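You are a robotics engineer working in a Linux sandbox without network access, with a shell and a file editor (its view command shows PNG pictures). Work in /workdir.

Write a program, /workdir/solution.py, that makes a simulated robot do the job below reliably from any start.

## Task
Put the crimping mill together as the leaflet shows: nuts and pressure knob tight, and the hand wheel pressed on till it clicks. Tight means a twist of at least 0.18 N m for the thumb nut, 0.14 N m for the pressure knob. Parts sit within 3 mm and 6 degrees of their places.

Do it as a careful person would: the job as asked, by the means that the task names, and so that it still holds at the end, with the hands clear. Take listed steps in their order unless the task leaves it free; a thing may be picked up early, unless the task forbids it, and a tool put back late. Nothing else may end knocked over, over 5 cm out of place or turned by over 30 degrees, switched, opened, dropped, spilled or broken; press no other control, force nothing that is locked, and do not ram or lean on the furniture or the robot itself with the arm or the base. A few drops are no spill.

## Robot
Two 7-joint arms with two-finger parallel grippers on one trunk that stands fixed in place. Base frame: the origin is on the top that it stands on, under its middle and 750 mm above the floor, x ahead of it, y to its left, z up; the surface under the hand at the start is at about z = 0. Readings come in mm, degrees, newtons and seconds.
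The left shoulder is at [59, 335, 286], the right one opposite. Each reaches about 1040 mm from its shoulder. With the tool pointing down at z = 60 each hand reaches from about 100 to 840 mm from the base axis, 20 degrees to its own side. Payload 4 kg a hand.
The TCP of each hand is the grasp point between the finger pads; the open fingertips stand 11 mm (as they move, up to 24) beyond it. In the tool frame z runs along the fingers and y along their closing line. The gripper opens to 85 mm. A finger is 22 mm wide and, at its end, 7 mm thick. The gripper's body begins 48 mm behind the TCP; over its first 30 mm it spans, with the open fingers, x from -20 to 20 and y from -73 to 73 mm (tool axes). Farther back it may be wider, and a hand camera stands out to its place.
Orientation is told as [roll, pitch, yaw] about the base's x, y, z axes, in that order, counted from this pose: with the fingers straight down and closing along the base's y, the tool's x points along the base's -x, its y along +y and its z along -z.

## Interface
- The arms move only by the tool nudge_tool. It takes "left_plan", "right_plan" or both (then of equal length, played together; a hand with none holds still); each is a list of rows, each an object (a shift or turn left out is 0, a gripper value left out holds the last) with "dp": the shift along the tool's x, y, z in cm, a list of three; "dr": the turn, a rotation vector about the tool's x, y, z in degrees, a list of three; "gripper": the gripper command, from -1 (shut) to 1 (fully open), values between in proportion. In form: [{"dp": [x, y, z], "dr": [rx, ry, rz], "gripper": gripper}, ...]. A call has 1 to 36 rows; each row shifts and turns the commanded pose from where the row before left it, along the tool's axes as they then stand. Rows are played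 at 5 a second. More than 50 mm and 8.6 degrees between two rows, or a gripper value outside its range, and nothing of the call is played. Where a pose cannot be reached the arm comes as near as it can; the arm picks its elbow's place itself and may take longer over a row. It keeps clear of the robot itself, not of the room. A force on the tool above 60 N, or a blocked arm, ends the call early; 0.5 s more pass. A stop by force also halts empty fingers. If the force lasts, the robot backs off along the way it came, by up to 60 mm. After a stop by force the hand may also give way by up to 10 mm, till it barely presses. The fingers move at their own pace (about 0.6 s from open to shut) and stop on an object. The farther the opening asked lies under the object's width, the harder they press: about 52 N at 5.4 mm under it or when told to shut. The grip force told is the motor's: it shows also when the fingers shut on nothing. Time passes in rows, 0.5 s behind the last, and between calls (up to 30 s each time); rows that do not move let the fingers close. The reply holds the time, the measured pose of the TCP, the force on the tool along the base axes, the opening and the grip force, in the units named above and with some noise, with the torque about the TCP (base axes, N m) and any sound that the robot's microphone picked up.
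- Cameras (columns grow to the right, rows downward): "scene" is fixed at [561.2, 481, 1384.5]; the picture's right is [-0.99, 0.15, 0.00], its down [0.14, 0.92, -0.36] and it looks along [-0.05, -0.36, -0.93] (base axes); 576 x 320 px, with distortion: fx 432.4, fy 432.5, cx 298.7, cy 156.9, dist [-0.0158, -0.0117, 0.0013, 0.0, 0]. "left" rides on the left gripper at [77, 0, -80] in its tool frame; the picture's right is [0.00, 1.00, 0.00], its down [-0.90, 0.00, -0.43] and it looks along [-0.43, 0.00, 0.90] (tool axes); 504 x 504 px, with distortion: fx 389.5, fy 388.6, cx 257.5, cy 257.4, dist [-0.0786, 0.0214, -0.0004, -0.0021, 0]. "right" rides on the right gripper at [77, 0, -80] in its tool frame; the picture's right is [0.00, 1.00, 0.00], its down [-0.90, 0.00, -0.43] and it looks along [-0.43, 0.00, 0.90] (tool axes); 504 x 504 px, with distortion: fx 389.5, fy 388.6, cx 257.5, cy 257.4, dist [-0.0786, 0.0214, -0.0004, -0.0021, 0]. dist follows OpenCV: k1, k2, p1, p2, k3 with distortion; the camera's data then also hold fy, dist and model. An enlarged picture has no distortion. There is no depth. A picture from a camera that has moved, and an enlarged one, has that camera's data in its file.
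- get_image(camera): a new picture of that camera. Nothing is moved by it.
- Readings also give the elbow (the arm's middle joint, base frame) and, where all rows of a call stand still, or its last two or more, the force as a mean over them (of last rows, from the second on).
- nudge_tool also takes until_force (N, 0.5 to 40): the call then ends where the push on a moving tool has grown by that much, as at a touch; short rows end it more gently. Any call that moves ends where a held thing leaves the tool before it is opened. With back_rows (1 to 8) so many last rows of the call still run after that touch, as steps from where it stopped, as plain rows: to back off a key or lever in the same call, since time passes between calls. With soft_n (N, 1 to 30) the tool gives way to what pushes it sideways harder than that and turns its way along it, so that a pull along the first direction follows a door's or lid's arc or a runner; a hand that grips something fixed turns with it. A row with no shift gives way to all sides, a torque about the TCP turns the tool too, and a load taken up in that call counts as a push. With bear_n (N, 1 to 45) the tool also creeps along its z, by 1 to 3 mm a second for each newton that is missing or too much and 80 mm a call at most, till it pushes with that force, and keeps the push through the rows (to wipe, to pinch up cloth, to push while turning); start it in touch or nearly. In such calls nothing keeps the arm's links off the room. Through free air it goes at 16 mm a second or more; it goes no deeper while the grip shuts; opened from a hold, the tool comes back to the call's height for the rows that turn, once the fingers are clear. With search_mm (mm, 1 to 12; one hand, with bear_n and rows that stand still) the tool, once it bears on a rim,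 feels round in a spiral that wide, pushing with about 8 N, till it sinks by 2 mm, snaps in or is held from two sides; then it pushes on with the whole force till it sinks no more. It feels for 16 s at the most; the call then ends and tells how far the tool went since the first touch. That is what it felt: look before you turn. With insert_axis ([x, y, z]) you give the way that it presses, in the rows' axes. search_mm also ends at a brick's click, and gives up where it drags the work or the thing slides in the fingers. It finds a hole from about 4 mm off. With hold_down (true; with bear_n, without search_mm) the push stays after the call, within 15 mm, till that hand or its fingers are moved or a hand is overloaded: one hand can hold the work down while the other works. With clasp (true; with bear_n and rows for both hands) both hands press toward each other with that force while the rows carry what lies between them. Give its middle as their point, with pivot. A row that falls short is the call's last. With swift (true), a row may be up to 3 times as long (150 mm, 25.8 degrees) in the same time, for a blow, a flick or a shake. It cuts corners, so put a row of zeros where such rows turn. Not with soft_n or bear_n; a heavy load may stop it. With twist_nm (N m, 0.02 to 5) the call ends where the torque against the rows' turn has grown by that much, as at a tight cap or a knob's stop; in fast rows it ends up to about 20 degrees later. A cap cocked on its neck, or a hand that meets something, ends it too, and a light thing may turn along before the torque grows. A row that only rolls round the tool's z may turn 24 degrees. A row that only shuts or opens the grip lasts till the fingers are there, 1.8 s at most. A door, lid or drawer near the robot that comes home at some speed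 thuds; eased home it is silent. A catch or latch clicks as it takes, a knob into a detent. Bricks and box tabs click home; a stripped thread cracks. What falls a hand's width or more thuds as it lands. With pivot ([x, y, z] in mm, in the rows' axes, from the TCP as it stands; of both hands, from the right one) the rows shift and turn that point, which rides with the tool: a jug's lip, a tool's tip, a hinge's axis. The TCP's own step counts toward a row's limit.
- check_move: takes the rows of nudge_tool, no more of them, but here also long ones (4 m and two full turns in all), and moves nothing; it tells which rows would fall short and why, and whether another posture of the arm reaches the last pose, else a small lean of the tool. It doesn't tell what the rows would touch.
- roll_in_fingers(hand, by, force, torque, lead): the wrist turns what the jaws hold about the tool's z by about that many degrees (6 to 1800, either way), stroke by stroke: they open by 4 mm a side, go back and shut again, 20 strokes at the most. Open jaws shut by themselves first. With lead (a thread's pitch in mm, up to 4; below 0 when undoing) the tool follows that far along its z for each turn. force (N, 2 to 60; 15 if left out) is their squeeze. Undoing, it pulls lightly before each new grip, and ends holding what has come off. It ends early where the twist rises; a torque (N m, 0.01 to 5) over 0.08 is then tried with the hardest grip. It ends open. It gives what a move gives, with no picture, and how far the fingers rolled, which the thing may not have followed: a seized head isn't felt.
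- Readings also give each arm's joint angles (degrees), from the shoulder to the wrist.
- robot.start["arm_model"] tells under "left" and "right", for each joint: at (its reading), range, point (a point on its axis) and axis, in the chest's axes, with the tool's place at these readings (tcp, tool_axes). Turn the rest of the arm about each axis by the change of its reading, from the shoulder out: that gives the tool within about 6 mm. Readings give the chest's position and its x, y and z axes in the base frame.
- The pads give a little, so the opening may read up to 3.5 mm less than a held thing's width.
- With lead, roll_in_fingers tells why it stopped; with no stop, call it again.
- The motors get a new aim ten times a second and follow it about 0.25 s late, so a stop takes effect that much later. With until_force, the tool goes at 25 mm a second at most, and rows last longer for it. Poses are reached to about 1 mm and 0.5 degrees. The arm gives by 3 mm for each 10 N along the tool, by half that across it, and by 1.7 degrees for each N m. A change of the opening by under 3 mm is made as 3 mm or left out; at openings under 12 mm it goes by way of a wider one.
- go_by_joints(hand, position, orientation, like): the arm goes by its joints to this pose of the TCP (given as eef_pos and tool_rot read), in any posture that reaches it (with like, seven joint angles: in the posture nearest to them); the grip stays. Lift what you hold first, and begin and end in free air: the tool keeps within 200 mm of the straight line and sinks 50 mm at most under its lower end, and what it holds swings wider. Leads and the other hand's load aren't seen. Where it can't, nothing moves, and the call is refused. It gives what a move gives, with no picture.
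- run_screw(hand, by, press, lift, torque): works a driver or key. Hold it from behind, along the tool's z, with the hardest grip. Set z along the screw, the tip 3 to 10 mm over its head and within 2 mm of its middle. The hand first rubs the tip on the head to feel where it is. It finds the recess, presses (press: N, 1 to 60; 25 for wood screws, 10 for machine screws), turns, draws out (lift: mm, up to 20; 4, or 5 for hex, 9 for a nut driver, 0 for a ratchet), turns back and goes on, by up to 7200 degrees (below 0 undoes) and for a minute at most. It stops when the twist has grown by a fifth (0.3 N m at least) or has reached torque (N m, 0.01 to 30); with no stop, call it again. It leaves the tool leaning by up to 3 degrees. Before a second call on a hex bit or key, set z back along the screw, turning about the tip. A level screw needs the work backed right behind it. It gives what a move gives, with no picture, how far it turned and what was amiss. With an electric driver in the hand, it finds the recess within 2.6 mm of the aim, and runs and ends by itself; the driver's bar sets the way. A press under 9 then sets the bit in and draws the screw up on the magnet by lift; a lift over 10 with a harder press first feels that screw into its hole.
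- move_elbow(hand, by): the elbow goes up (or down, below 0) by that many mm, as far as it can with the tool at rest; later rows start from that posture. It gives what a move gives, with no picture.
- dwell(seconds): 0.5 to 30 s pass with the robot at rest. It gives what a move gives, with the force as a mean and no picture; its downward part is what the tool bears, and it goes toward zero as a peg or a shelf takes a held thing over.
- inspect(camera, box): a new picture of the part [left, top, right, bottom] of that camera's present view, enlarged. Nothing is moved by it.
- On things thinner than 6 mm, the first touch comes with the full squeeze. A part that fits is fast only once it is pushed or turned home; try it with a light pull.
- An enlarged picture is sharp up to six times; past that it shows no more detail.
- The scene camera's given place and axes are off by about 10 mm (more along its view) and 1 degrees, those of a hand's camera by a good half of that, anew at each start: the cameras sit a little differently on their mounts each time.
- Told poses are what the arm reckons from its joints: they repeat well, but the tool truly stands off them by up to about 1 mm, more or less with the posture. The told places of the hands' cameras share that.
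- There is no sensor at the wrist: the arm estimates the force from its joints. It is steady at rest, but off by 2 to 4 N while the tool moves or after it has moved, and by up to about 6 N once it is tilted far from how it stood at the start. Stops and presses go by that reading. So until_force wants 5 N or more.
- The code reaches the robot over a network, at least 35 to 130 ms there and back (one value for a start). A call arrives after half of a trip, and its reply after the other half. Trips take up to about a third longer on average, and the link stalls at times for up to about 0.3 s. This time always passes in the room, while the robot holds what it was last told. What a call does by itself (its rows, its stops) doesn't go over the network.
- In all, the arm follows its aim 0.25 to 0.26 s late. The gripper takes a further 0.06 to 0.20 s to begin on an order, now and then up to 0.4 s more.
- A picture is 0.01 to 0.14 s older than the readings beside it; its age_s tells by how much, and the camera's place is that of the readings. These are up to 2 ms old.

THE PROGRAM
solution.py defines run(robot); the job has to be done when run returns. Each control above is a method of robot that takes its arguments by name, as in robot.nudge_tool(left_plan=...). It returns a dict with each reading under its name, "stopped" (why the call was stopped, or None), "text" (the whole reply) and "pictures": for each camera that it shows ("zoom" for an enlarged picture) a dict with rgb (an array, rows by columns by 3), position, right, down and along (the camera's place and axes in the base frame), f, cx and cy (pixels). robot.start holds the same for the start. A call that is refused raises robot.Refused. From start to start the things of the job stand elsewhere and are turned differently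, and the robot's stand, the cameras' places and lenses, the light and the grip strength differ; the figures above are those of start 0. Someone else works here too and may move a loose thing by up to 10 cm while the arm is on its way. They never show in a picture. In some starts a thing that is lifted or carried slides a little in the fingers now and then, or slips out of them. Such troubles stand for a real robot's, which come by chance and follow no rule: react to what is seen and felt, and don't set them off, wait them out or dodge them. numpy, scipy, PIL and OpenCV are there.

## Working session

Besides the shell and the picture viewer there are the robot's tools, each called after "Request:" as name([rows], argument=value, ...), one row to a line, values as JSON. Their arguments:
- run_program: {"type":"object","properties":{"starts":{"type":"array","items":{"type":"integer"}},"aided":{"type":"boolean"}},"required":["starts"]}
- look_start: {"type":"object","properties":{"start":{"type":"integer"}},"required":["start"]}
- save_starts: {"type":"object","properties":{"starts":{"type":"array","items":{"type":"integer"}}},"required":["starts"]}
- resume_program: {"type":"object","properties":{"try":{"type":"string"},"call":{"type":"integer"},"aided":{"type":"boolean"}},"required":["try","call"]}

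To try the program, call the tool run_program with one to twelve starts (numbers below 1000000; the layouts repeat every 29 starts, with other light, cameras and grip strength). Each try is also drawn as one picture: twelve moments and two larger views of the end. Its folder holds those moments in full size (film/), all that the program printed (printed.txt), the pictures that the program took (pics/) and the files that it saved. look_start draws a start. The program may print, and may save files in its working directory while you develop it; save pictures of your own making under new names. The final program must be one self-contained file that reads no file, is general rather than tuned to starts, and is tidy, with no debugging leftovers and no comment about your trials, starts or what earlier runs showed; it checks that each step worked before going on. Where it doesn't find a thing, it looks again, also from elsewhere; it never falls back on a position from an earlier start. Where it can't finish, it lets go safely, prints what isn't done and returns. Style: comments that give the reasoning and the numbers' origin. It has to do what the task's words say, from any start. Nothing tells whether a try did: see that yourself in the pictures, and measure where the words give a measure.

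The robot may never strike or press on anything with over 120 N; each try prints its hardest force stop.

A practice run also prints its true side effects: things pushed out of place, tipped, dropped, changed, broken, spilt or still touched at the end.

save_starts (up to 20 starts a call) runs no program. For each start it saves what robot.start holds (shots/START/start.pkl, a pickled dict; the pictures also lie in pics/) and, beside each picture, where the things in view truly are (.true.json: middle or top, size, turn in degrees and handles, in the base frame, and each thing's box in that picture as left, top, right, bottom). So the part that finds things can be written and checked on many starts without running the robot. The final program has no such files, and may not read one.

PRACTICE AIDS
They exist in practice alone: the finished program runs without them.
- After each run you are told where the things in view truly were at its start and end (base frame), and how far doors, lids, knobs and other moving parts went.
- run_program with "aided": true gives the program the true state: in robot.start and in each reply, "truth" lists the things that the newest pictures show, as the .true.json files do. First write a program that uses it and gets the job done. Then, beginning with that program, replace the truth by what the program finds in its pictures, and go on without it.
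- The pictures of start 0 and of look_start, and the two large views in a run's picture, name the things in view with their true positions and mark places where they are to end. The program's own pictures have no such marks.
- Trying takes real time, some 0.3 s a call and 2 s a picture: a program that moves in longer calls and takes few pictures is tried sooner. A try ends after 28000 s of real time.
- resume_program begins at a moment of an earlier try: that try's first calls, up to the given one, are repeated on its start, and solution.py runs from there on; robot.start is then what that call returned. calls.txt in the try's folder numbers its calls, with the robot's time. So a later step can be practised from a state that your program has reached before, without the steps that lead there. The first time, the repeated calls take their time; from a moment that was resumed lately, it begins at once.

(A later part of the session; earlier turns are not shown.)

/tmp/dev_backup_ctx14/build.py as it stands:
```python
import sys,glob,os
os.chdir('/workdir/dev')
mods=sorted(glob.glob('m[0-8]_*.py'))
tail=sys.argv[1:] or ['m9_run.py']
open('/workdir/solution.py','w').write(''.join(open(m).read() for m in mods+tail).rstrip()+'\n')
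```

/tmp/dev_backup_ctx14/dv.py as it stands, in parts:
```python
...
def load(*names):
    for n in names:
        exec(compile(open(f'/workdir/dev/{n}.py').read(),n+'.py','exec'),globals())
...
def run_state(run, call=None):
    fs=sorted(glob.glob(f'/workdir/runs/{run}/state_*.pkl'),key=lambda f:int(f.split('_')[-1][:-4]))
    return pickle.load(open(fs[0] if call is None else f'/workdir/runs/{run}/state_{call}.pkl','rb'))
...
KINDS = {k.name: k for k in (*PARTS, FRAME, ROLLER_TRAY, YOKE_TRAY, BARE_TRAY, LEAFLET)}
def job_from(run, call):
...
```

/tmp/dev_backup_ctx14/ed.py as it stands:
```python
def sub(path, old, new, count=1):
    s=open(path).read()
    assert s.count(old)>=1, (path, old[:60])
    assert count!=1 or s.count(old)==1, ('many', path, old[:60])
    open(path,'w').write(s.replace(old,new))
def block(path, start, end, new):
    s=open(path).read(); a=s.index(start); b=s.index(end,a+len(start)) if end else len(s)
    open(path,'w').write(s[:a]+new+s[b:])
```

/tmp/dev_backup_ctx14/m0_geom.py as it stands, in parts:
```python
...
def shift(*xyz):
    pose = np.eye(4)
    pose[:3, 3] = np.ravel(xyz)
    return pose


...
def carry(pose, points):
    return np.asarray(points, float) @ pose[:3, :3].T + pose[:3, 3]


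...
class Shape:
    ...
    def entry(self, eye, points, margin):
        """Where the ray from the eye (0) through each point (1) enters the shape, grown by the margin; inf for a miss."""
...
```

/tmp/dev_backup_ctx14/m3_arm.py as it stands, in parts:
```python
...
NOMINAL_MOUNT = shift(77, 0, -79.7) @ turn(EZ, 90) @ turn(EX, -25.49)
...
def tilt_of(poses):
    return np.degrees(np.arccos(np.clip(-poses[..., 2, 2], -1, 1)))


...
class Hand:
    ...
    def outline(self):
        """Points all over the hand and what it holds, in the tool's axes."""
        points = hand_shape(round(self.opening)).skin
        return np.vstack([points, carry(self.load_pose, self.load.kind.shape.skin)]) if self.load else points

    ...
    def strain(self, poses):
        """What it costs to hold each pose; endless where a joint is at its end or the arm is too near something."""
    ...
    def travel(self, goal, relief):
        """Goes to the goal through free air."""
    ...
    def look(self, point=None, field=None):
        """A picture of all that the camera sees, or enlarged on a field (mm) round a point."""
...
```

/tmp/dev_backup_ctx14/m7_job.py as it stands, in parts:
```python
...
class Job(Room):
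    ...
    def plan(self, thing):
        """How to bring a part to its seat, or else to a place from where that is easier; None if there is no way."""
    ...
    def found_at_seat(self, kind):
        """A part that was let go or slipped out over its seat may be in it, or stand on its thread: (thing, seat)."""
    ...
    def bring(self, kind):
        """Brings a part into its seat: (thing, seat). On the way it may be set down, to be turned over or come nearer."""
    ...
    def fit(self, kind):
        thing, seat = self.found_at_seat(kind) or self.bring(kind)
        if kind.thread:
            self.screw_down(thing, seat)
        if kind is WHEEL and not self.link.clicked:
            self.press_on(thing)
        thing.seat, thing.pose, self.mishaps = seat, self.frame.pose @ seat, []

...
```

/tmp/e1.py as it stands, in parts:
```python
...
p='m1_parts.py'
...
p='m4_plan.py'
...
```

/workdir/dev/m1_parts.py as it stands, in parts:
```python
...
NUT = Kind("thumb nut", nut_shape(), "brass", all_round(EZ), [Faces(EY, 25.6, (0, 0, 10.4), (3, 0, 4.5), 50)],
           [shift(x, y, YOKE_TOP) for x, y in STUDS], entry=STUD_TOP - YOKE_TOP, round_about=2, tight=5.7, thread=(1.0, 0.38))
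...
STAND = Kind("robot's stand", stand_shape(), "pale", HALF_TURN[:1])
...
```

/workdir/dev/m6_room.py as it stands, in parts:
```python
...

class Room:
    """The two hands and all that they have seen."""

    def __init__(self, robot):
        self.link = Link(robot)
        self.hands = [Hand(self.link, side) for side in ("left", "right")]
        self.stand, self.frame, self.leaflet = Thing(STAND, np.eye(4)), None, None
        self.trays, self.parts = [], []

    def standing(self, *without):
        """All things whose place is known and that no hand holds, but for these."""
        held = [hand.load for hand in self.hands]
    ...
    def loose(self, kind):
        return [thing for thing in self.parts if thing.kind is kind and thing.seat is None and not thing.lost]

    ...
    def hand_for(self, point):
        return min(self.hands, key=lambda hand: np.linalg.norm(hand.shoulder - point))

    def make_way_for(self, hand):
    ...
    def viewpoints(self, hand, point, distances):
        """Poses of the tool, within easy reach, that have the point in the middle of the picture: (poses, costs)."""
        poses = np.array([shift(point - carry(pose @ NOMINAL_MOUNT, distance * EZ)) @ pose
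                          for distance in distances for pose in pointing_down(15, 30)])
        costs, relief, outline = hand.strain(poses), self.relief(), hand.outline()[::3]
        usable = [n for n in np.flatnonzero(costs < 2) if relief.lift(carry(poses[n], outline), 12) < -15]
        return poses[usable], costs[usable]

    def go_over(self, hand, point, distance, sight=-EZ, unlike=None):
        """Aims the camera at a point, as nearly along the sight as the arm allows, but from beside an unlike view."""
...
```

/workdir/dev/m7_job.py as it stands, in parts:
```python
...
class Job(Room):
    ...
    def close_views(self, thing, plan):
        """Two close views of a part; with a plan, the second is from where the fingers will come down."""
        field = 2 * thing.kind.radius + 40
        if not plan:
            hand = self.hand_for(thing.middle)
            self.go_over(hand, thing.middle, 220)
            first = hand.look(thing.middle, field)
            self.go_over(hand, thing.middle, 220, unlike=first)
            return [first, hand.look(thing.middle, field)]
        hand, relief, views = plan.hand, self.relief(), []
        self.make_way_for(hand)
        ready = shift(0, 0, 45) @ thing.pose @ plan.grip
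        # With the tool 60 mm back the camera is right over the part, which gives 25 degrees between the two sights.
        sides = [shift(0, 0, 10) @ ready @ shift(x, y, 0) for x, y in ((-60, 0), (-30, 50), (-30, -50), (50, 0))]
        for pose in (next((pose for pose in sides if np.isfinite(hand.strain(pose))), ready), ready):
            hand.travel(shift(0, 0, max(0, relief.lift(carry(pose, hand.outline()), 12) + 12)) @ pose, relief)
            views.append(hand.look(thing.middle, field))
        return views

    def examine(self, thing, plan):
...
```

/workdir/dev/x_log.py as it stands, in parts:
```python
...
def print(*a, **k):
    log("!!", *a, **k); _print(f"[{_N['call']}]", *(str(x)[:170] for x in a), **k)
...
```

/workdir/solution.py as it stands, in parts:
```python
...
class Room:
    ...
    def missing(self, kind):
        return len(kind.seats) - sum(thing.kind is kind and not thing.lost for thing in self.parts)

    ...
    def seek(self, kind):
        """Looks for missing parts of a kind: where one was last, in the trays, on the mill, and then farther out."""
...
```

```bash
cd /workdir/dev; export OMP_NUM_THREADS=1; cat > _t.py <<'EOF'
from dv import *
for run,lay in (('035_start172',172%29),('035_start148',148%29)):
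    st=run_state(run)
    print(run,[(p[0],carry(p[1],KINDS[p[0]].middle).round()) for p in st['parts'] if p[0] in('thumb nut','pressure knob','hand wheel','yoke')])
    for cam in ('scene','left','right'):
        tr=json.load(open(f'/workdir/shots/{lay}/pics/000_{cam}.true.json'))
        tr=tr if isinstance(tr,list) else tr.get('things',tr)
        print('  ',cam,[(t['name'],[v for k,v in t.items() if 'mid' in k or 'top' in k]) for t in tr if any(w in t['name'] for w in('nut','knob'))])
EOF
python3 _t.py; cd ../runs; grep -E '#(46[89]|47[0-6]|53[4-9]|54[0-5]) |read thumb' 035_start172/log.txt | cut -c1-150 | head -40; ls 035_start172 | grep -E 's04[67]|s05[34]'; ls 035_start148 | grep -E 's06[89]|s07[012]'; grep -E '#(71[0-4]) ' 035_start148/log.txt | cut -c1-250
```

```text
035_start172 [('yoke', array([190.,  63.,  18.])), ('hand wheel', array([102., 157.,  31.])), ('thumb nut', array([ 88., 230.,  10.])), ('thumb nut', array([321., 229.,  12.]))]
   scene [('thumb nut', [[5.0, 20.0]])]
   left [('thumb nut', [[5.0, 20.0]])]
   right [('thumb nut', [[5.0, 20.0]])]
035_start148 [('thumb nut', array([624., 303.,  11.])), ('pressure knob', array([571., 316.,  23.])), ('hand wheel', array([422., 277.,  31.])), ('yoke', array([415., 149.,  18.])), ('thumb nut', array([522., 358.,   7.]))]
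   scene [('thumb nut', [[5.0, 20.0]])]
   left [('thumb nut', [[5.0, 20.0]])]
   right [('thumb nut', [[5.0, 20.0]])]
   read thumb nut merit 0.72 at [320.8 228.8  12.1] tilt 0
   read thumb nut merit 0.76 at [ 88.1 229.5   9.6] tilt 23
   read thumb nut merit 0.72 at [320.8 228.8  12.1] tilt 0
      #468 t=749.0 real=8.6 nudge_ r n=9  p=[288.2, 163.2, 95.3] r=[0.0, 0.3, -148.6] F=[0.2, -1.0, -0.8] M=[0.19, -0.19, -0.16] w=85.2 g=0.0 
      #469 t=750.2 real=0.7 nudge_ r n=3  p=[269.3, 199.9, 87.3] r=[0.0, 0.1, -150.0] F=[0.2, -0.1, 1.0] M=[0.05, -0.13, -0.09] w=85.2 g=0.1 
      #471 t=751.5 real=1.0 nudge_ r n=3  p=[321.1, 228.8, 77.1] r=[0.0, 0.0, -150.0] F=[0.9, 0.6, 0.6] M=[0.02, -0.01, -0.14] w=85.2 g=0.0 
   read thumb nut merit 0.36 at [320.8 227.2  12.3] tilt 0 moved [-0.01 -1.64  0.23 -0.23  0.45  0.01]
      #473 t=752.8 real=0.8 nudge_ l n=1  p=[420.5, 593.5, 366.1] r=[0.1, 0.3, -144.3] F=[-1.9, -1.9, -0.3] M=[0.23, -0.42, 0.09] w=85.2 g=0.0 
      #474 t=753.6 real=0.5 nudge_ r n=1  p=[321.5, 229.4, 77.5] r=[0.0, 0.1, -150.0] F=[0.2, 0.6, 0.8] M=[-0.05, -0.14, -0.16] w=85.2 g=0.0 
      #475 t=757.3 real=2.4 nudge_ r n=15  p=[371.8, -115.6, 311.4] r=[-3.1, 30.1, -140.7] F=[-0.5, -0.7, -1.6] M=[0.18, -0.24, -0.07] w=85.2 g=0.0  j
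   read thumb nut merit 0.74 at [288.  276.6  12.5] tilt 3
   read thumb nut merit 0.83 at [288.4 276.3  11.4] tilt 0 moved [ 0.86 -0.56 -1.03 -1.54 -3.   -0.04]
      #534 t=1057.2 real=8.8 nudge_ l n=16  p=[82.7, 266.9, 376.4] r=[-30.0, -42.4, 79.1] F=[0.1, -0.7, -0.6] M=[0.28, -0.25, -0.02] w=85.2 g=0.0  j=[
      #536 t=1059.3 real=1.2 nudge_ l n=7  p=[74.0, 224.6, 220.6] r=[-30.0, -42.4, 79.1] F=[-1.2, -0.9, -0.9] M=[0.26, -0.38, 0.03] w=85.2 g=0.0 
   read thumb nut merit 0.00 at [ 88.1 229.5   9.6] tilt 23 moved [0. 0. 0. 0. 0. 0.]
      #538 t=1060.3 real=0.5 nudge_ l n=1  p=[74.0, 224.6, 220.9] r=[-29.9, -42.4, 79.1] F=[-1.3, -0.8, -0.9] M=[0.24, -0.39, 0.01] w=85.2 g=0.0 
      #539 t=1061.0 real=0.5 nudge_ r n=1  p=[419.5, -593.9, 366.1] r=[0.1, 0.1, 143.8] F=[0.3, 2.4, 0.7] M=[-0.34, -0.09, -0.07] w=85.2 g=0.0 
      #540 t=1069.1 real=4.4 nudge_ l n=36  p=[377.4, 549.5, 342.6] r=[-0.3, 5.8, -143.4] F=[-1.5, -1.3, -1.3] M=[0.13, -0.29, 0.2] w=85.2 g=0.2  j=[7
      #541 t=1070.2 real=0.7 nudge_ l n=3  p=[419.6, 595.0, 365.6] r=[0.0, -0.2, -143.9] F=[-1.6, -2.2, -0.1] M=[0.2, -0.39, 0.21] w=85.2 g=0.1 
      #542 t=1077.0 real=3.9 go_by_ l n=0 {'position': [420.0, 595.0, 365.8], 'orientation': [0, 0, np.float64(-144.00000000021606)], 'like': [-36, 20
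      #543 t=1077.8 real=0.5 move_e l n=0 {'by': 300} p=[419.6, 594.9, 366.0] r=[-0.3, 0.2, -144.1] F=[-1.0, -2.5, 0.6] M=[0.25, -0.23, 0.15] w=85.2 g
      #544 t=1082.7 real=3.0 nudge_ r n=21  p=[373.0, -16.3, 310.2] r=[3.1, 29.8, 141.1] F=[0.3, -0.5, 0.4] M=[0.08, -0.14, 0.0] w=85.2 g=0.1  j=[57, 
   read thumb nut merit 0.17 at [162.6 217.7  14.8] tilt 27
   read thumb nut merit 0.17 at [163.2 211.   12. ] tilt 0
   read thumb nut merit 0.26 at [209.8 130.8  15.3] tilt 44
   read thumb nut merit 0.25 at [212.7 129.8  14.9] tilt 43
   read thumb nut merit 0.18 at [203.5   4.7  13.5] tilt 34
   read thumb nut merit 0.21 at [ 501.3 -235.    17.1] tilt 64
   read thumb nut merit 0.25 at [789.    1.7  12.7] tilt 90
   read thumb nut merit 0.24 at [826.   65.7   9.9] tilt 44
   read thumb nut merit 0.18 at [774.3  14.1  12.7] tilt 90
   read thumb nut merit 0.32 at [512.9 230.   16.9] tilt 59
   read thumb nut merit 0.21 at [518.5 228.1  12.7] tilt 90
   read thumb nut merit 0.13 at [368.3 377.6   7.1] tilt 0
   read thumb nut merit 0.18 at [ 36.2 412.5  19.6] tilt 80
   read thumb nut merit 0.21 at [ 42.7 419.4  12.4] tilt 90
   read thumb nut merit 0.16 at [ 50.6 438.8  12.6] tilt 90
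   read thumb nut merit 0.83 at [ 88.3 230.2   8.8] tilt 24
   read thumb nut merit 0.83 at [ 88.5 230.2   8.9] tilt 25
   read thumb nut merit 0.82 at [ 88.4 230.1   8.9] tilt 25
s0461_load.jpg
s0467_seatyoke.jpg
s0472_examthumbnut.jpg
s0533_seatthumbnut.jpg
s0537_examthumbnut.jpg
s0684_seatthumbnut.jpg
s0688_exampressureknob.jpg
s0710_exampressureknob.jpg
s0728_exampressureknob.jpg
      #711 t=1660.3 real=2.6 nudge_ l n=1  p=[570.7, 240.3, 80.9] r=[-36.5, -34.7, 166.3] F=[-0.7, 0.0, -0.8] M=[0.03, 0.09, 0.09] w=42.4 g=0.0 
      #712 t=1661.7 real=0.9 nudge_ l n=3  p=[558.6, 222.0, 75.8] r=[-36.1, -35.8, 167.0] F=[-0.3, 0.6, -1.9] M=[0.14, 0.2, 0.06] w=42.4 g=0.1 
      #713 t=1664.5 real=2.3 nudge_ l n=12 {'until_force': 8} p=[570.0, 238.9, 38.7] r=[-36.1, -35.9, 167.1] F=[-0.7, -0.7, -1.3] M=[0.26, 0.24, 0.18] w=42.4 g=0.1 ["stopped in row 11 (left hand): the force on the tool changed by as much as was asked
      #714 t=1665.8 real=1.1 nudge_ l n=4  p=[558.1, 221.2, 75.2] r=[-36.1, -35.8, 167.0] F=[1.4, -0.5, -2.3] M=[0.33, 0.36, 0.28] w=42.4 g=0.1 
```

```bash
cd /workdir/runs; python3 - <<'EOF'
import cv2,numpy as np
a=[cv2.imread(f) for f in ('035_start172/s0537_examthumbnut.jpg','035_start148/s0688_exampressureknob.jpg','035_start148/s0710_exampressureknob.jpg')]
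a=[cv2.resize(i,(800,400)) for i in a]
cv2.imwrite('/tmp/o.png',np.vstack(a))
EOF
grep -E '#(65[0-9]|68[5-9]) ' 035_start148/log.txt | cut -c1-170; grep -E '#53[4-7] ' 035_start172/log.txt | cut -c1-250
```

```text
      #650 t=1384.5 real=3.9 nudge_ r n=21  p=[419.4, -594.8, 365.0] r=[0.0, -0.1, 144.0] F=[1.3, 0.6, -0.6] M=[-0.17, 0.34, 0.04] w=85.3 g=0.1  j=[-20, 19, 25, 74, -8, 8
      #651 t=1385.4 real=0.5 move_e r n=0 {'by': 300} p=[419.5, -594.5, 365.1] r=[0.0, 0.0, 144.0] F=[1.3, 0.6, -0.6] M=[-0.16, 0.39, 0.06] w=85.3 g=0.0 ['right hand out 
      #652 t=1389.0 real=2.2 nudge_ l n=15  p=[572.3, 271.1, 85.1] r=[-3.5, 1.6, -150.3] F=[-1.4, 1.7, -0.8] M=[-0.07, 0.0, 0.11] w=84.8 g=0.0  j=[8, 42, -2, 89, 6, 50, -
      #654 t=1390.2 real=0.8 nudge_ l n=3  p=[624.7, 302.4, 76.8] r=[-3.4, 1.5, -149.7] F=[-3.3, 1.6, -1.4] M=[-0.18, -0.41, 0.09] w=84.8 g=0.0 
      #656 t=1393.8 real=2.1 nudge_ l n=1  p=[624.5, 302.4, 76.4] r=[-3.4, 1.6, -149.8] F=[-3.5, 1.7, -1.6] M=[-0.2, -0.44, 0.06] w=34.3 g=0.0 
      #657 t=1394.8 real=0.8 nudge_ l n=2  p=[626.4, 299.4, 67.7] r=[-4.1, -1.2, -144.9] F=[-2.2, 0.7, 0.9] M=[-0.17, -0.27, 0.09] w=34.3 g=0.1 
      #658 t=1397.4 real=2.1 nudge_ l n=10 {'until_force': 8} p=[625.5, 301.7, 32.9] r=[-4.1, -1.2, -144.9] F=[0.6, 0.3, 1.1] M=[-0.01, 0.15, 0.11] w=34.3 g=0.1  j=[4, 54
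      #659 t=1398.5 real=1.3 nudge_ l n=1  p=[625.6, 301.8, 34.0] r=[-4.2, -1.1, -145.4] F=[-1.7, 2.4, 2.0] M=[-0.19, -0.23, 0.13] w=25.1 g=44.1 
      #685 t=1618.0 real=3.5 nudge_ l n=17  p=[529.5, 359.2, 103.1] r=[1.1, 0.9, 134.3] F=[-1.2, 0.6, 0.3] M=[-0.06, -0.05, 0.04] w=85.3 g=0.0  j=[-9, 36, -6, 98, 3, 47, 
      #687 t=1619.2 real=0.8 nudge_ l n=3  p=[571.4, 316.4, 94.4] r=[1.0, 0.8, 134.3] F=[-2.0, 3.0, -0.8] M=[-0.33, -0.13, 0.03] w=85.3 g=0.1 
      #689 t=1621.0 real=1.1 nudge_ l n=1  p=[571.3, 316.4, 94.3] r=[1.0, 0.9, 134.3] F=[-2.0, 3.1, -0.9] M=[-0.33, -0.14, 0.04] w=85.3 g=0.2 
      #534 t=1057.2 real=8.8 nudge_ l n=16  p=[82.7, 266.9, 376.4] r=[-30.0, -42.4, 79.1] F=[0.1, -0.7, -0.6] M=[0.28, -0.25, -0.02] w=85.2 g=0.0  j=[95, -2, -31, 116, 12, 114, -13]
      #536 t=1059.3 real=1.2 nudge_ l n=7  p=[74.0, 224.6, 220.6] r=[-30.0, -42.4, 79.1] F=[-1.2, -0.9, -0.9] M=[0.26, -0.38, 0.03] w=85.2 g=0.0 
```

View /tmp/o.png

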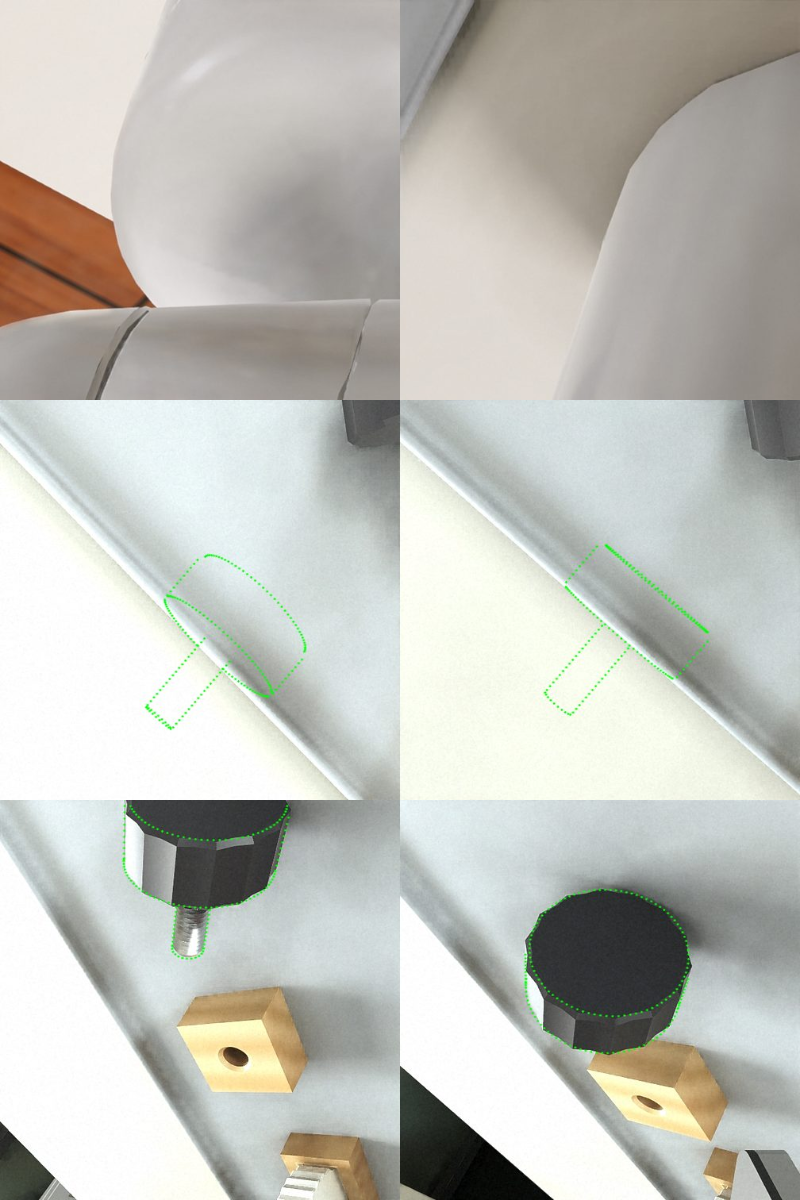

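```bash
cd /workdir/dev; grep -n "STAND" m*.py; grep -n "def stand" -B1 -A14 m1_parts.py; grep -n "def entry" -A28 m0_geom.py; cat m2_fit.py | sed -n 1,75p
```

```text
m1_parts.py:341:STAND = Kind("robot's stand", stand_shape(), "pale", HALF_TURN[:1])
m6_room.py:16:        self.stand, self.frame, self.leaflet = Thing(STAND, np.eye(4)), None, None
166-
167:def stand_shape():
168-    """What of the robot itself stands on the table: the mast in its middle and the feet of the arms."""
169-    shape = Shape()
170-    shape.rod(ORIGIN, 2, 0, 330, 55, rims=(0, 0), outline=False)
171-    for side in SIDES:
172-        shape.rod(np.array([60, 330 * side, 0]), 2, 0, 330, 50, rims=(0, 0), outline=False)
173-    return shape
174-
175-
176-class Faces:
177-    """Two opposite faces to grip, width apart along the axis across, and the patch of them that the pads should cover.
178-
179-    enough is the part of the patch (mm^2) that makes a sure grip; fits tells whether the fingers are then out of
180-    the way at the part's seat. The tips reach bite mm past the patch where there is room, since a thin plate would
181-    soon slide out. axes has its origin in the patch's middle and its y across.
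206:    def entry(self, eye, points, margin):
207-        """Where the ray from the eye (0) through each point (1) enters the shape, grown by the margin; inf for a miss."""
208-        first = np.full(len(points), np.inf)
209-        with np.errstate(divide="ignore", invalid="ignore"):
210-            for pose, half in self.boxes:
211-                start, ray = (eye - pose[:3, 3]) @ pose[:3, :3], pose[:3, :3].T @ (points - eye).T
212-                t0, t1 = (-half - margin - start)[:, None] / ray, (half + margin - start)[:, None] / ray
213-                enter, leave = np.minimum(t0, t1).max(0), np.maximum(t0, t1).min(0)
214-                first = np.where((enter < leave) & (leave > 0) & (enter < first), enter, first)
215-            for pose, radius, half in self.rods:
216-                start, ray = (eye - pose[:3, 3]) @ pose[:3, :3], (points - eye) @ pose[:3, :3]
217-                a, b = (ray[:, :2] ** 2).sum(1), ray[:, :2] @ start[:2]
218-                root = np.sqrt(b * b - a * (start[:2] @ start[:2] - (radius + margin) ** 2))
219-                t0, t1 = (-half - margin - start[2]) / ray[:, 2], (half + margin - start[2]) / ray[:, 2]
220-                enter = np.maximum((-b - root) / a, np.minimum(t0, t1))
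221-                leave = np.minimum((-b + root) / a, np.maximum(t0, t1))
222-                first = np.where((enter < leave) & (leave > 0) & (enter < first), enter, first)
223-        return first
224-
225-    def sketch(self, eye):
226-        """A thinned-out look from the eye's side: 100 edge points, their tangents, and 60 points on the faces."""
227-        return self.sketch_from(tuple(np.rint(unit(eye - self.middle) * 8)))
228-
229-    @functools.cache
230-    def sketch_from(self, direction):
231-        eye = self.middle + 20 * self.radius * unit(direction)
232-        points, tangents = self.edges_from(eye)
233-        # Edges of a rare direction get more than their share, else any long line would match a long part.
234-        axes = np.abs(tangents).argmax(1)
# ---------------------------------------------------------------- matching shapes to pictures
class View:
    """An undistorted picture, the pose of its camera (x right, y down, z along) and what blocks its sight."""

    def __init__(self, rgb, focal, centre, camera, blockers=()):
        self.rgb, self.focal, self.centre = rgb, focal, np.array(centre, float)
        self.camera, self.blockers = camera, list(blockers)
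        self.size = np.array(rgb.shape[1::-1])
        # The root lifts the edges within black parts to the strength of those within pale ones.
        self.levels = [cv2.GaussianBlur(16 * np.sqrt(rgb.astype(np.float32) + 10), (0, 0), 0.9)]

    def white(self):
        """The colour of the table: that of the brighter ones among the pixels that have little colour."""
        pixels = self.rgb[::4, ::4].reshape(-1, 3).astype(np.float32)
        order = np.argsort(pixels.min(1) - 0.5 * np.ptp(pixels, axis=1))
        return np.median(pixels[order[-len(order) // 5:]], axis=0) + 1

    def level(self, n):
        while len(self.levels) <= n:
            self.levels.append(cv2.GaussianBlur(self.levels[-1], (0, 0), 0.8 * 2 ** (len(self.levels) - 1) * 1.7))
        return self.levels[n]

    def project(self, points):
        local = carry(inverse(self.camera), points)
        return self.focal * local[..., :2] / np.maximum(local[..., 2:], 1.0) + self.centre

    def ray(self, pixels):
        pixels = np.asarray(pixels, float)
        local = np.concatenate([(pixels - self.centre) / self.focal, np.ones(pixels.shape[:-1] + (1,))], -1)
        return local @ self.camera[:3, :3].T

    def on_plane(self, pixels, height):
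        ray, eye = self.ray(pixels), self.camera[:3, 3]
        return eye + ray * (height - eye[2]) / np.minimum(ray[..., 2:], -1e-3)

    def scale_at(self, point):
        """Pixels for each mm at this point."""
        return self.focal / max(carry(inverse(self.camera), point)[2], 1.0)

    def shows(self, points, others=(), border=4):
        pixels = self.project(points)
        seen = ((pixels > border) & (pixels < self.size - border)).all(1)
        for shape, pose in [*self.blockers, *others]:
            back = inverse(pose)
            seen[seen] = shape.entry(carry(back, self.camera[:3, 3]), carry(back, points[seen]), 0.4) >= 1
        return seen

    def uncovered(self, others, floor):
        """A mask that is 0 where the hand shows, or what of the others rises above the floor."""
        mask = np.ones(self.rgb.shape[:2], np.uint8)
        for shape, pose in [*self.blockers, *others]:
            for corners in shape.corners * (not shape.backdrop):
                corners = carry(pose, corners)
                if corners[:, 2].max() > floor + 2:
                    cv2.fillConvexPoly(mask, cv2.convexHull(np.rint(self.project(corners)).astype(np.int32)), 0)
        return mask

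    def edges_of(self, shape, pose, others=()):
        """The shape's edge points that this view shows (own axes) and the edges' normals in the picture."""
        points, tangents = shape.edges_from(carry(inverse(pose), self.camera[:3, 3]))
        seen = self.shows(carry(pose, points), others)
        points, tangents = points[seen], tangents[seen]
        along = unit(self.project(carry(pose, points + 0.1 * tangents)) - self.project(carry(pose, points)))
        return points, np.c_[-along[:, 1], along[:, 0]]

    def steps_across(self, pixels, normals, reach):
        """The four strongest steps in colour within reach px across each edge point: (offsets, strengths)."""
        level = int(np.clip(np.log2(reach / 6), 0, 3))
        stride, count = 2.0 ** level, int(np.ceil(reach / 2 ** level)) + 2
        offsets = np.arange(-count, count + 1) * stride
        line = pixels[:, None] + offsets[None, :, None] * normals[:, None]
        along = np.c_[normals[:, 1], -normals[:, 0]][:, None] * stride
        profile = sum(cv2.remap(self.level(level), (line + k * along).astype(np.float32), None, cv2.INTER_LINEAR,
                                borderMode=cv2.BORDER_REPLICATE) for k in (-1.5, 0, 1.5)) / 3
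```

```bash
cd /workdir/dev; export OMP_NUM_THREADS=1; cat > _e.py <<'EOF'
from ed import *
sub('m6_room.py', '''        usable = [n for n in np.flatnonzero(costs < 2) if relief.lift(carry(poses[n], outline), 12) < -15]
        return poses[usable], costs[usable]
''', '''        usable = [n for n in np.flatnonzero(costs < 2) if relief.lift(carry(poses[n], outline), 12) < -15]
        return poses[usable], (costs + 8 * behind_stand(point, poses))[usable]
''')
sub('m6_room.py', '''

class Room:
''', '''

def behind_stand(point, poses):
    """Whether the robot's own stand hides the point from the camera, with the tool at each of the poses."""
    return STAND.shape.entry(np.asarray(point, float), (poses @ NOMINAL_MOUNT)[:, :3, 3], 15) < 1


class Room:
''')
sub('m7_job.py', '''        """Two close views of a part; with a plan, the second is from where the fingers will come down."""
        field = 2 * thing.kind.radius + 40
        if not plan:
            hand = self.hand_for(thing.middle)
            self.go_over(hand, thing.middle, 220)
            first = hand.look(thing.middle, field)
            self.go_over(hand, thing.middle, 220, unlike=first)
            return [first, hand.look(thing.middle, field)]
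        hand, relief, views = plan.hand, self.relief(), []
        self.make_way_for(hand)
        ready = shift(0, 0, 45) @ thing.pose @ plan.grip
        # With the tool 60 mm back the camera is right over the part, which gives 25 degrees between the two sights.
        sides = [shift(0, 0, 10) @ ready @ shift(x, y, 0) for x, y in ((-60, 0), (-30, 50), (-30, -50), (50, 0))]
        for pose in (next((pose for pose in sides if np.isfinite(hand.strain(pose))), ready), ready):
            hand.travel(shift(0, 0, max(0, relief.lift(carry(pose, hand.outline()), 12) + 12)) @ pose, relief)
            views.append(hand.look(thing.middle, field))
        return views
''', '''        """Two close views of a part. If there is room, the second is from where the plan's fingers will come down."""
        hand, views = plan.hand if plan else self.hand_for(thing.middle), []
        self.make_way_for(hand)
        for pose in self.poses_over_grip(hand, thing, plan.grip) if plan else [None, None]:
            if pose is None:
                self.go_over(hand, thing.middle, 220, unlike=views and views[0])
            else:
                hand.travel(pose, self.relief())
            views.append(hand.look(thing.middle, 2 * thing.kind.radius + 40))
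        return views

    def poses_over_grip(self, hand, thing, grip):
        """A pose of the tool beside the way down to a grip and one on it; None for one from where the part won't show."""
        ready, relief = shift(0, 0, 45) @ thing.pose @ grip, self.relief()
        # With the tool 60 mm back the camera is right over the part, which gives 25 degrees between the two sights.
        sides = [shift(0, 0, 10) @ ready @ shift(x, y, 0) for x, y in ((-60, 0), (-30, 50), (-30, -50), (50, 0))]
        for pose in (next((pose for pose in sides if np.isfinite(hand.strain(pose))), ready), ready):
            lift = max(0, relief.lift(carry(pose, hand.outline()), 12) + 12)
            pose = shift(0, 0, lift) @ pose
            yield None if lift > 100 or behind_stand(thing.middle, pose[None])[0] else pose
''')
EOF
python3 _e.py; python3 build.py x_log.py x_run.py; cat x_run.py; cat > _t.py <<'EOF'
from dv import *
job=job_from('035_start172',533)
nut=job.loose(NUT)[0]; print(nut.middle)
p=job.plan(nut); print(p.hand.side,p.cost,p.seat is None,tilt_of(nut.pose@p.grip))
print([None if q is None else q[:3,3] for q in job.poses_over_grip(p.hand,nut,p.grip)])
for h in job.hands:
    ps,c=job.viewpoints(h,nut.middle,(220,270)); print(h.side,len(ps),np.sort(c)[:5],behind_stand(nut.middle,ps).sum() if len(ps) else 0)
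    ps,c=job.viewpoints(h,nut.middle,(420,470)); print(h.side,len(ps),np.sort(c)[:5],behind_stand(nut.middle,ps).sum() if len(ps) else 0)
EOF
python3 _t.py
```

```text
def run(robot):
    job = Job(robot)
    guarded(job, (job.assemble, job.withdraw))
[ 88.1  229.54   9.57]
left 9.305669534117003 False 45.81856379965838
[None, None]
left 119 [0. 0. 0. 0. 0.] 0
left 445 [0. 0. 0. 0. 0.] 65
right 99 [0.   0.   0.   0.   0.01] 0
right 198 [0. 0. 0. 0. 0.] 2
```

```bash
cd /workdir/runs; sed -n '/== lower roller/,/== middle bearing/p' 035_start194/log.txt | grep -v '^      #' | grep -vE '^   (frame True)' | grep -vE "read .* merit 0\.[0-3]" | cut -c1-170 | head -60; ls 035_start194 | grep -E 's03[4-9]|s04[01]'; echo; sed -n '/== paper guide/,/== low bearing/p' 035_start162/log.txt | grep -v '^      #' | grep -vE '^   (frame True)' | grep -vE "read .* merit 0\.[0-3]" | cut -c1-170 | head -40
```

```text
== lower roller at call 338 t 635.9 real 1233 cpu 265
   read lower roller merit 0.81 at [ 621.3 -286.3   24.9] tilt 1 moved [-0.36 -0.23  0.19 -0.65  0.05  0.1 ]
   plan lower roller  right cost 0.3 drop 10.0 tilt 1 lean 0 hold 1.00 w 27.5
!! Trying again: the lower roller has left the fingers.
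== lower roller at call 352 t 658.0 real 1253 cpu 268
   read lower roller merit 0.79 at [530.6 -29.7  34.1] tilt 7
   read lower roller merit 0.56 at [531.5 -28.2  29.1] tilt 8
   read lower roller merit 0.64 at [530.5 -29.7  34. ] tilt 0
   read lower roller merit 0.46 at [532.5 -26.7  24.8] tilt 0
   sought lower roller
   read lower roller merit 0.77 at [530.7 -29.7  34. ] tilt 7 moved [-0.08 -0.08 -0.07  0.01 -0.05  0.1 ]
!! Trying again: the lower roller can be neither gripped nor dragged free.
== lower roller at call 375 t 700.9 real 1310 cpu 289
   seat lower roller off [-0.93  0.25 -0.29  0.2   0.15  0.04] 56 [(0.83, 790, 33.6), (0.82, 784, 33.6), (0.82, 768, 33.5)]
== middle bearing at call 381 t 706.2 real 1321 cpu 293
s0342_examlowerroller.jpg
s0367_examlowerroller.jpg
s0381_seatlowerroller.jpg
s0386_exammiddlebearing.jpg
s0395_load.jpg
s0398_load.jpg
s0404_seatmiddlebearing.jpg
s0410_exammiddlebearing.jpg
s0418_load.jpg

== paper guide at call 179 t 331.1 real 885 cpu 203
   read paper guide merit 0.76 at [ 734.9 -236.6   14.8] tilt 0 moved [-0.03  0.08 -0.    0.16 -0.74 -0.42]
   plan paper guide  right cost 0.4 drop 0.0 tilt 5 lean 5 hold 1.00 w 8
   load firm 0.78 n 142 slid 0.85  moved [-0.15 -0.08  0.   -0.16  0.31 -0.32]
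   load firm 0.82 n 142 slid 0.88  moved [ 0.04  0.01  0.02  0.01 -0.12 -0.01]
   inserted [ 0.48 -0.04  0.22  0.18 -0.06  0.21]
   seat paper guide off [ 0.07 -0.38  0.83  3.53  0.94  0.02] 8 [(0.94, 318, 52.0), (0.93, 266, 51.3), (0.91, 236, 50.4)]
== paper guide at call 202 t 360.8 real 922 cpu 208
   read paper guide merit 0.86 at [ 832.1 -198.6   14.4] tilt 2 moved [-0.26 -0.37 -0.73  0.66  1.11  1.26]
   plan paper guide  right cost 4.2 drop 0.0 tilt 18 lean 20 hold 0.45 w 38
   load firm 0.38 n 212 slid 0.51 SLID moved [-0.16 -0.01 -4.04  0.13  6.04 -0.09]
   load firm 0.33 n 209 slid 0.44  moved [-0.46 -0.01 -0.81  0.16  0.28 -0.17]
!! Trying again: the paper guide isn't seen in the fingers as it was taken.
   load firm 0.46 n 228 slid 0.47  moved [-0.53 -0.17 -0.58  0.15  0.54 -0.16]
== paper guide at call 233 t 407.7 real 967 cpu 213
   read paper guide merit 0.69 at [ 835.5 -196.7   12.9] tilt 74 moved [  3.26   2.05  -1.94  -2.14  72.47 -13.73]
   plan paper guide PARK 90[555. -15.   4.] right cost 25.0 drop 0.0 tilt 33 lean 15 hold 0.35 w 38
   load firm 0.67 n 324 slid 0.82 SLID moved [-2.16  0.26  0.24  0.53  4.68 -0.5 ]
   load firm 0.67 n 324 slid 0.81 SLID moved [-2.17  0.28  0.22  0.53  4.71 -0.5 ]
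   read paper guide merit 0.69 at [554.7 -15.4   5.1] tilt 91 moved [-0.59  0.73 -0.57  0.73  1.39 -0.12]
   plan paper guide PARK 0[555. -15.  10.] left cost 10.0 drop 0.0 tilt 46 lean 45 hold 0.28 w 38
   load firm 0.69 n 248 slid 0.84 SLID moved [-2.73  0.05  1.97 -0.01  3.69  0.02]
   load firm 0.81 n 252 slid 0.83  moved [-0.14  0.15  0.14  0.11  0.13 -0.1 ]
   read paper guide merit 0.70 at [554.1 -16.    9.1] tilt 1 moved [ 1.82 -0.42 -0.77 -0.88  0.37  0.36]
   plan paper guide  left cost 0.1 drop 1.0 tilt 1 lean 0 hold 1.00 w 8
   load firm 0.90 n 152 slid 0.89  moved [ 0.3   0.15  0.68  0.2  -0.42 -0.11]
   load firm 0.90 n 152 slid 0.93  moved [-0.12  0.02 -0.06  0.02  0.39 -0.15]
   inserted [-0.11  0.3   0.44 -0.1   0.08  0.01]
   seat paper guide off [-0.14  0.49  0.75 -0.33  0.55 -0.09] 8 [(0.9, 318, 51.4), (0.87, 318, 51.4), (0.87, 234, 50.6)]
== low bearing at call 300 t 534.3 real 1099 cpu 238
```

```bash
cd /workdir/dev; export OMP_NUM_THREADS=1; cat > _e.py <<'EOF'
from ed import *
sub('m7_job.py', '''        thing, seat = self.found_at_seat(kind) or self.bring(kind)
''', '''        found = self.found_at_seat(kind)
        if not found and self.missing(kind):
            self.seek(kind)
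            found = self.found_at_seat(kind)
        thing, seat = found or self.bring(kind)
''')
EOF
python3 _e.py; python3 build.py x_log.py x_run.py; python3 -c "import ast;ast.parse(open('/workdir/solution.py').read())"
```

```text
(no output)
```

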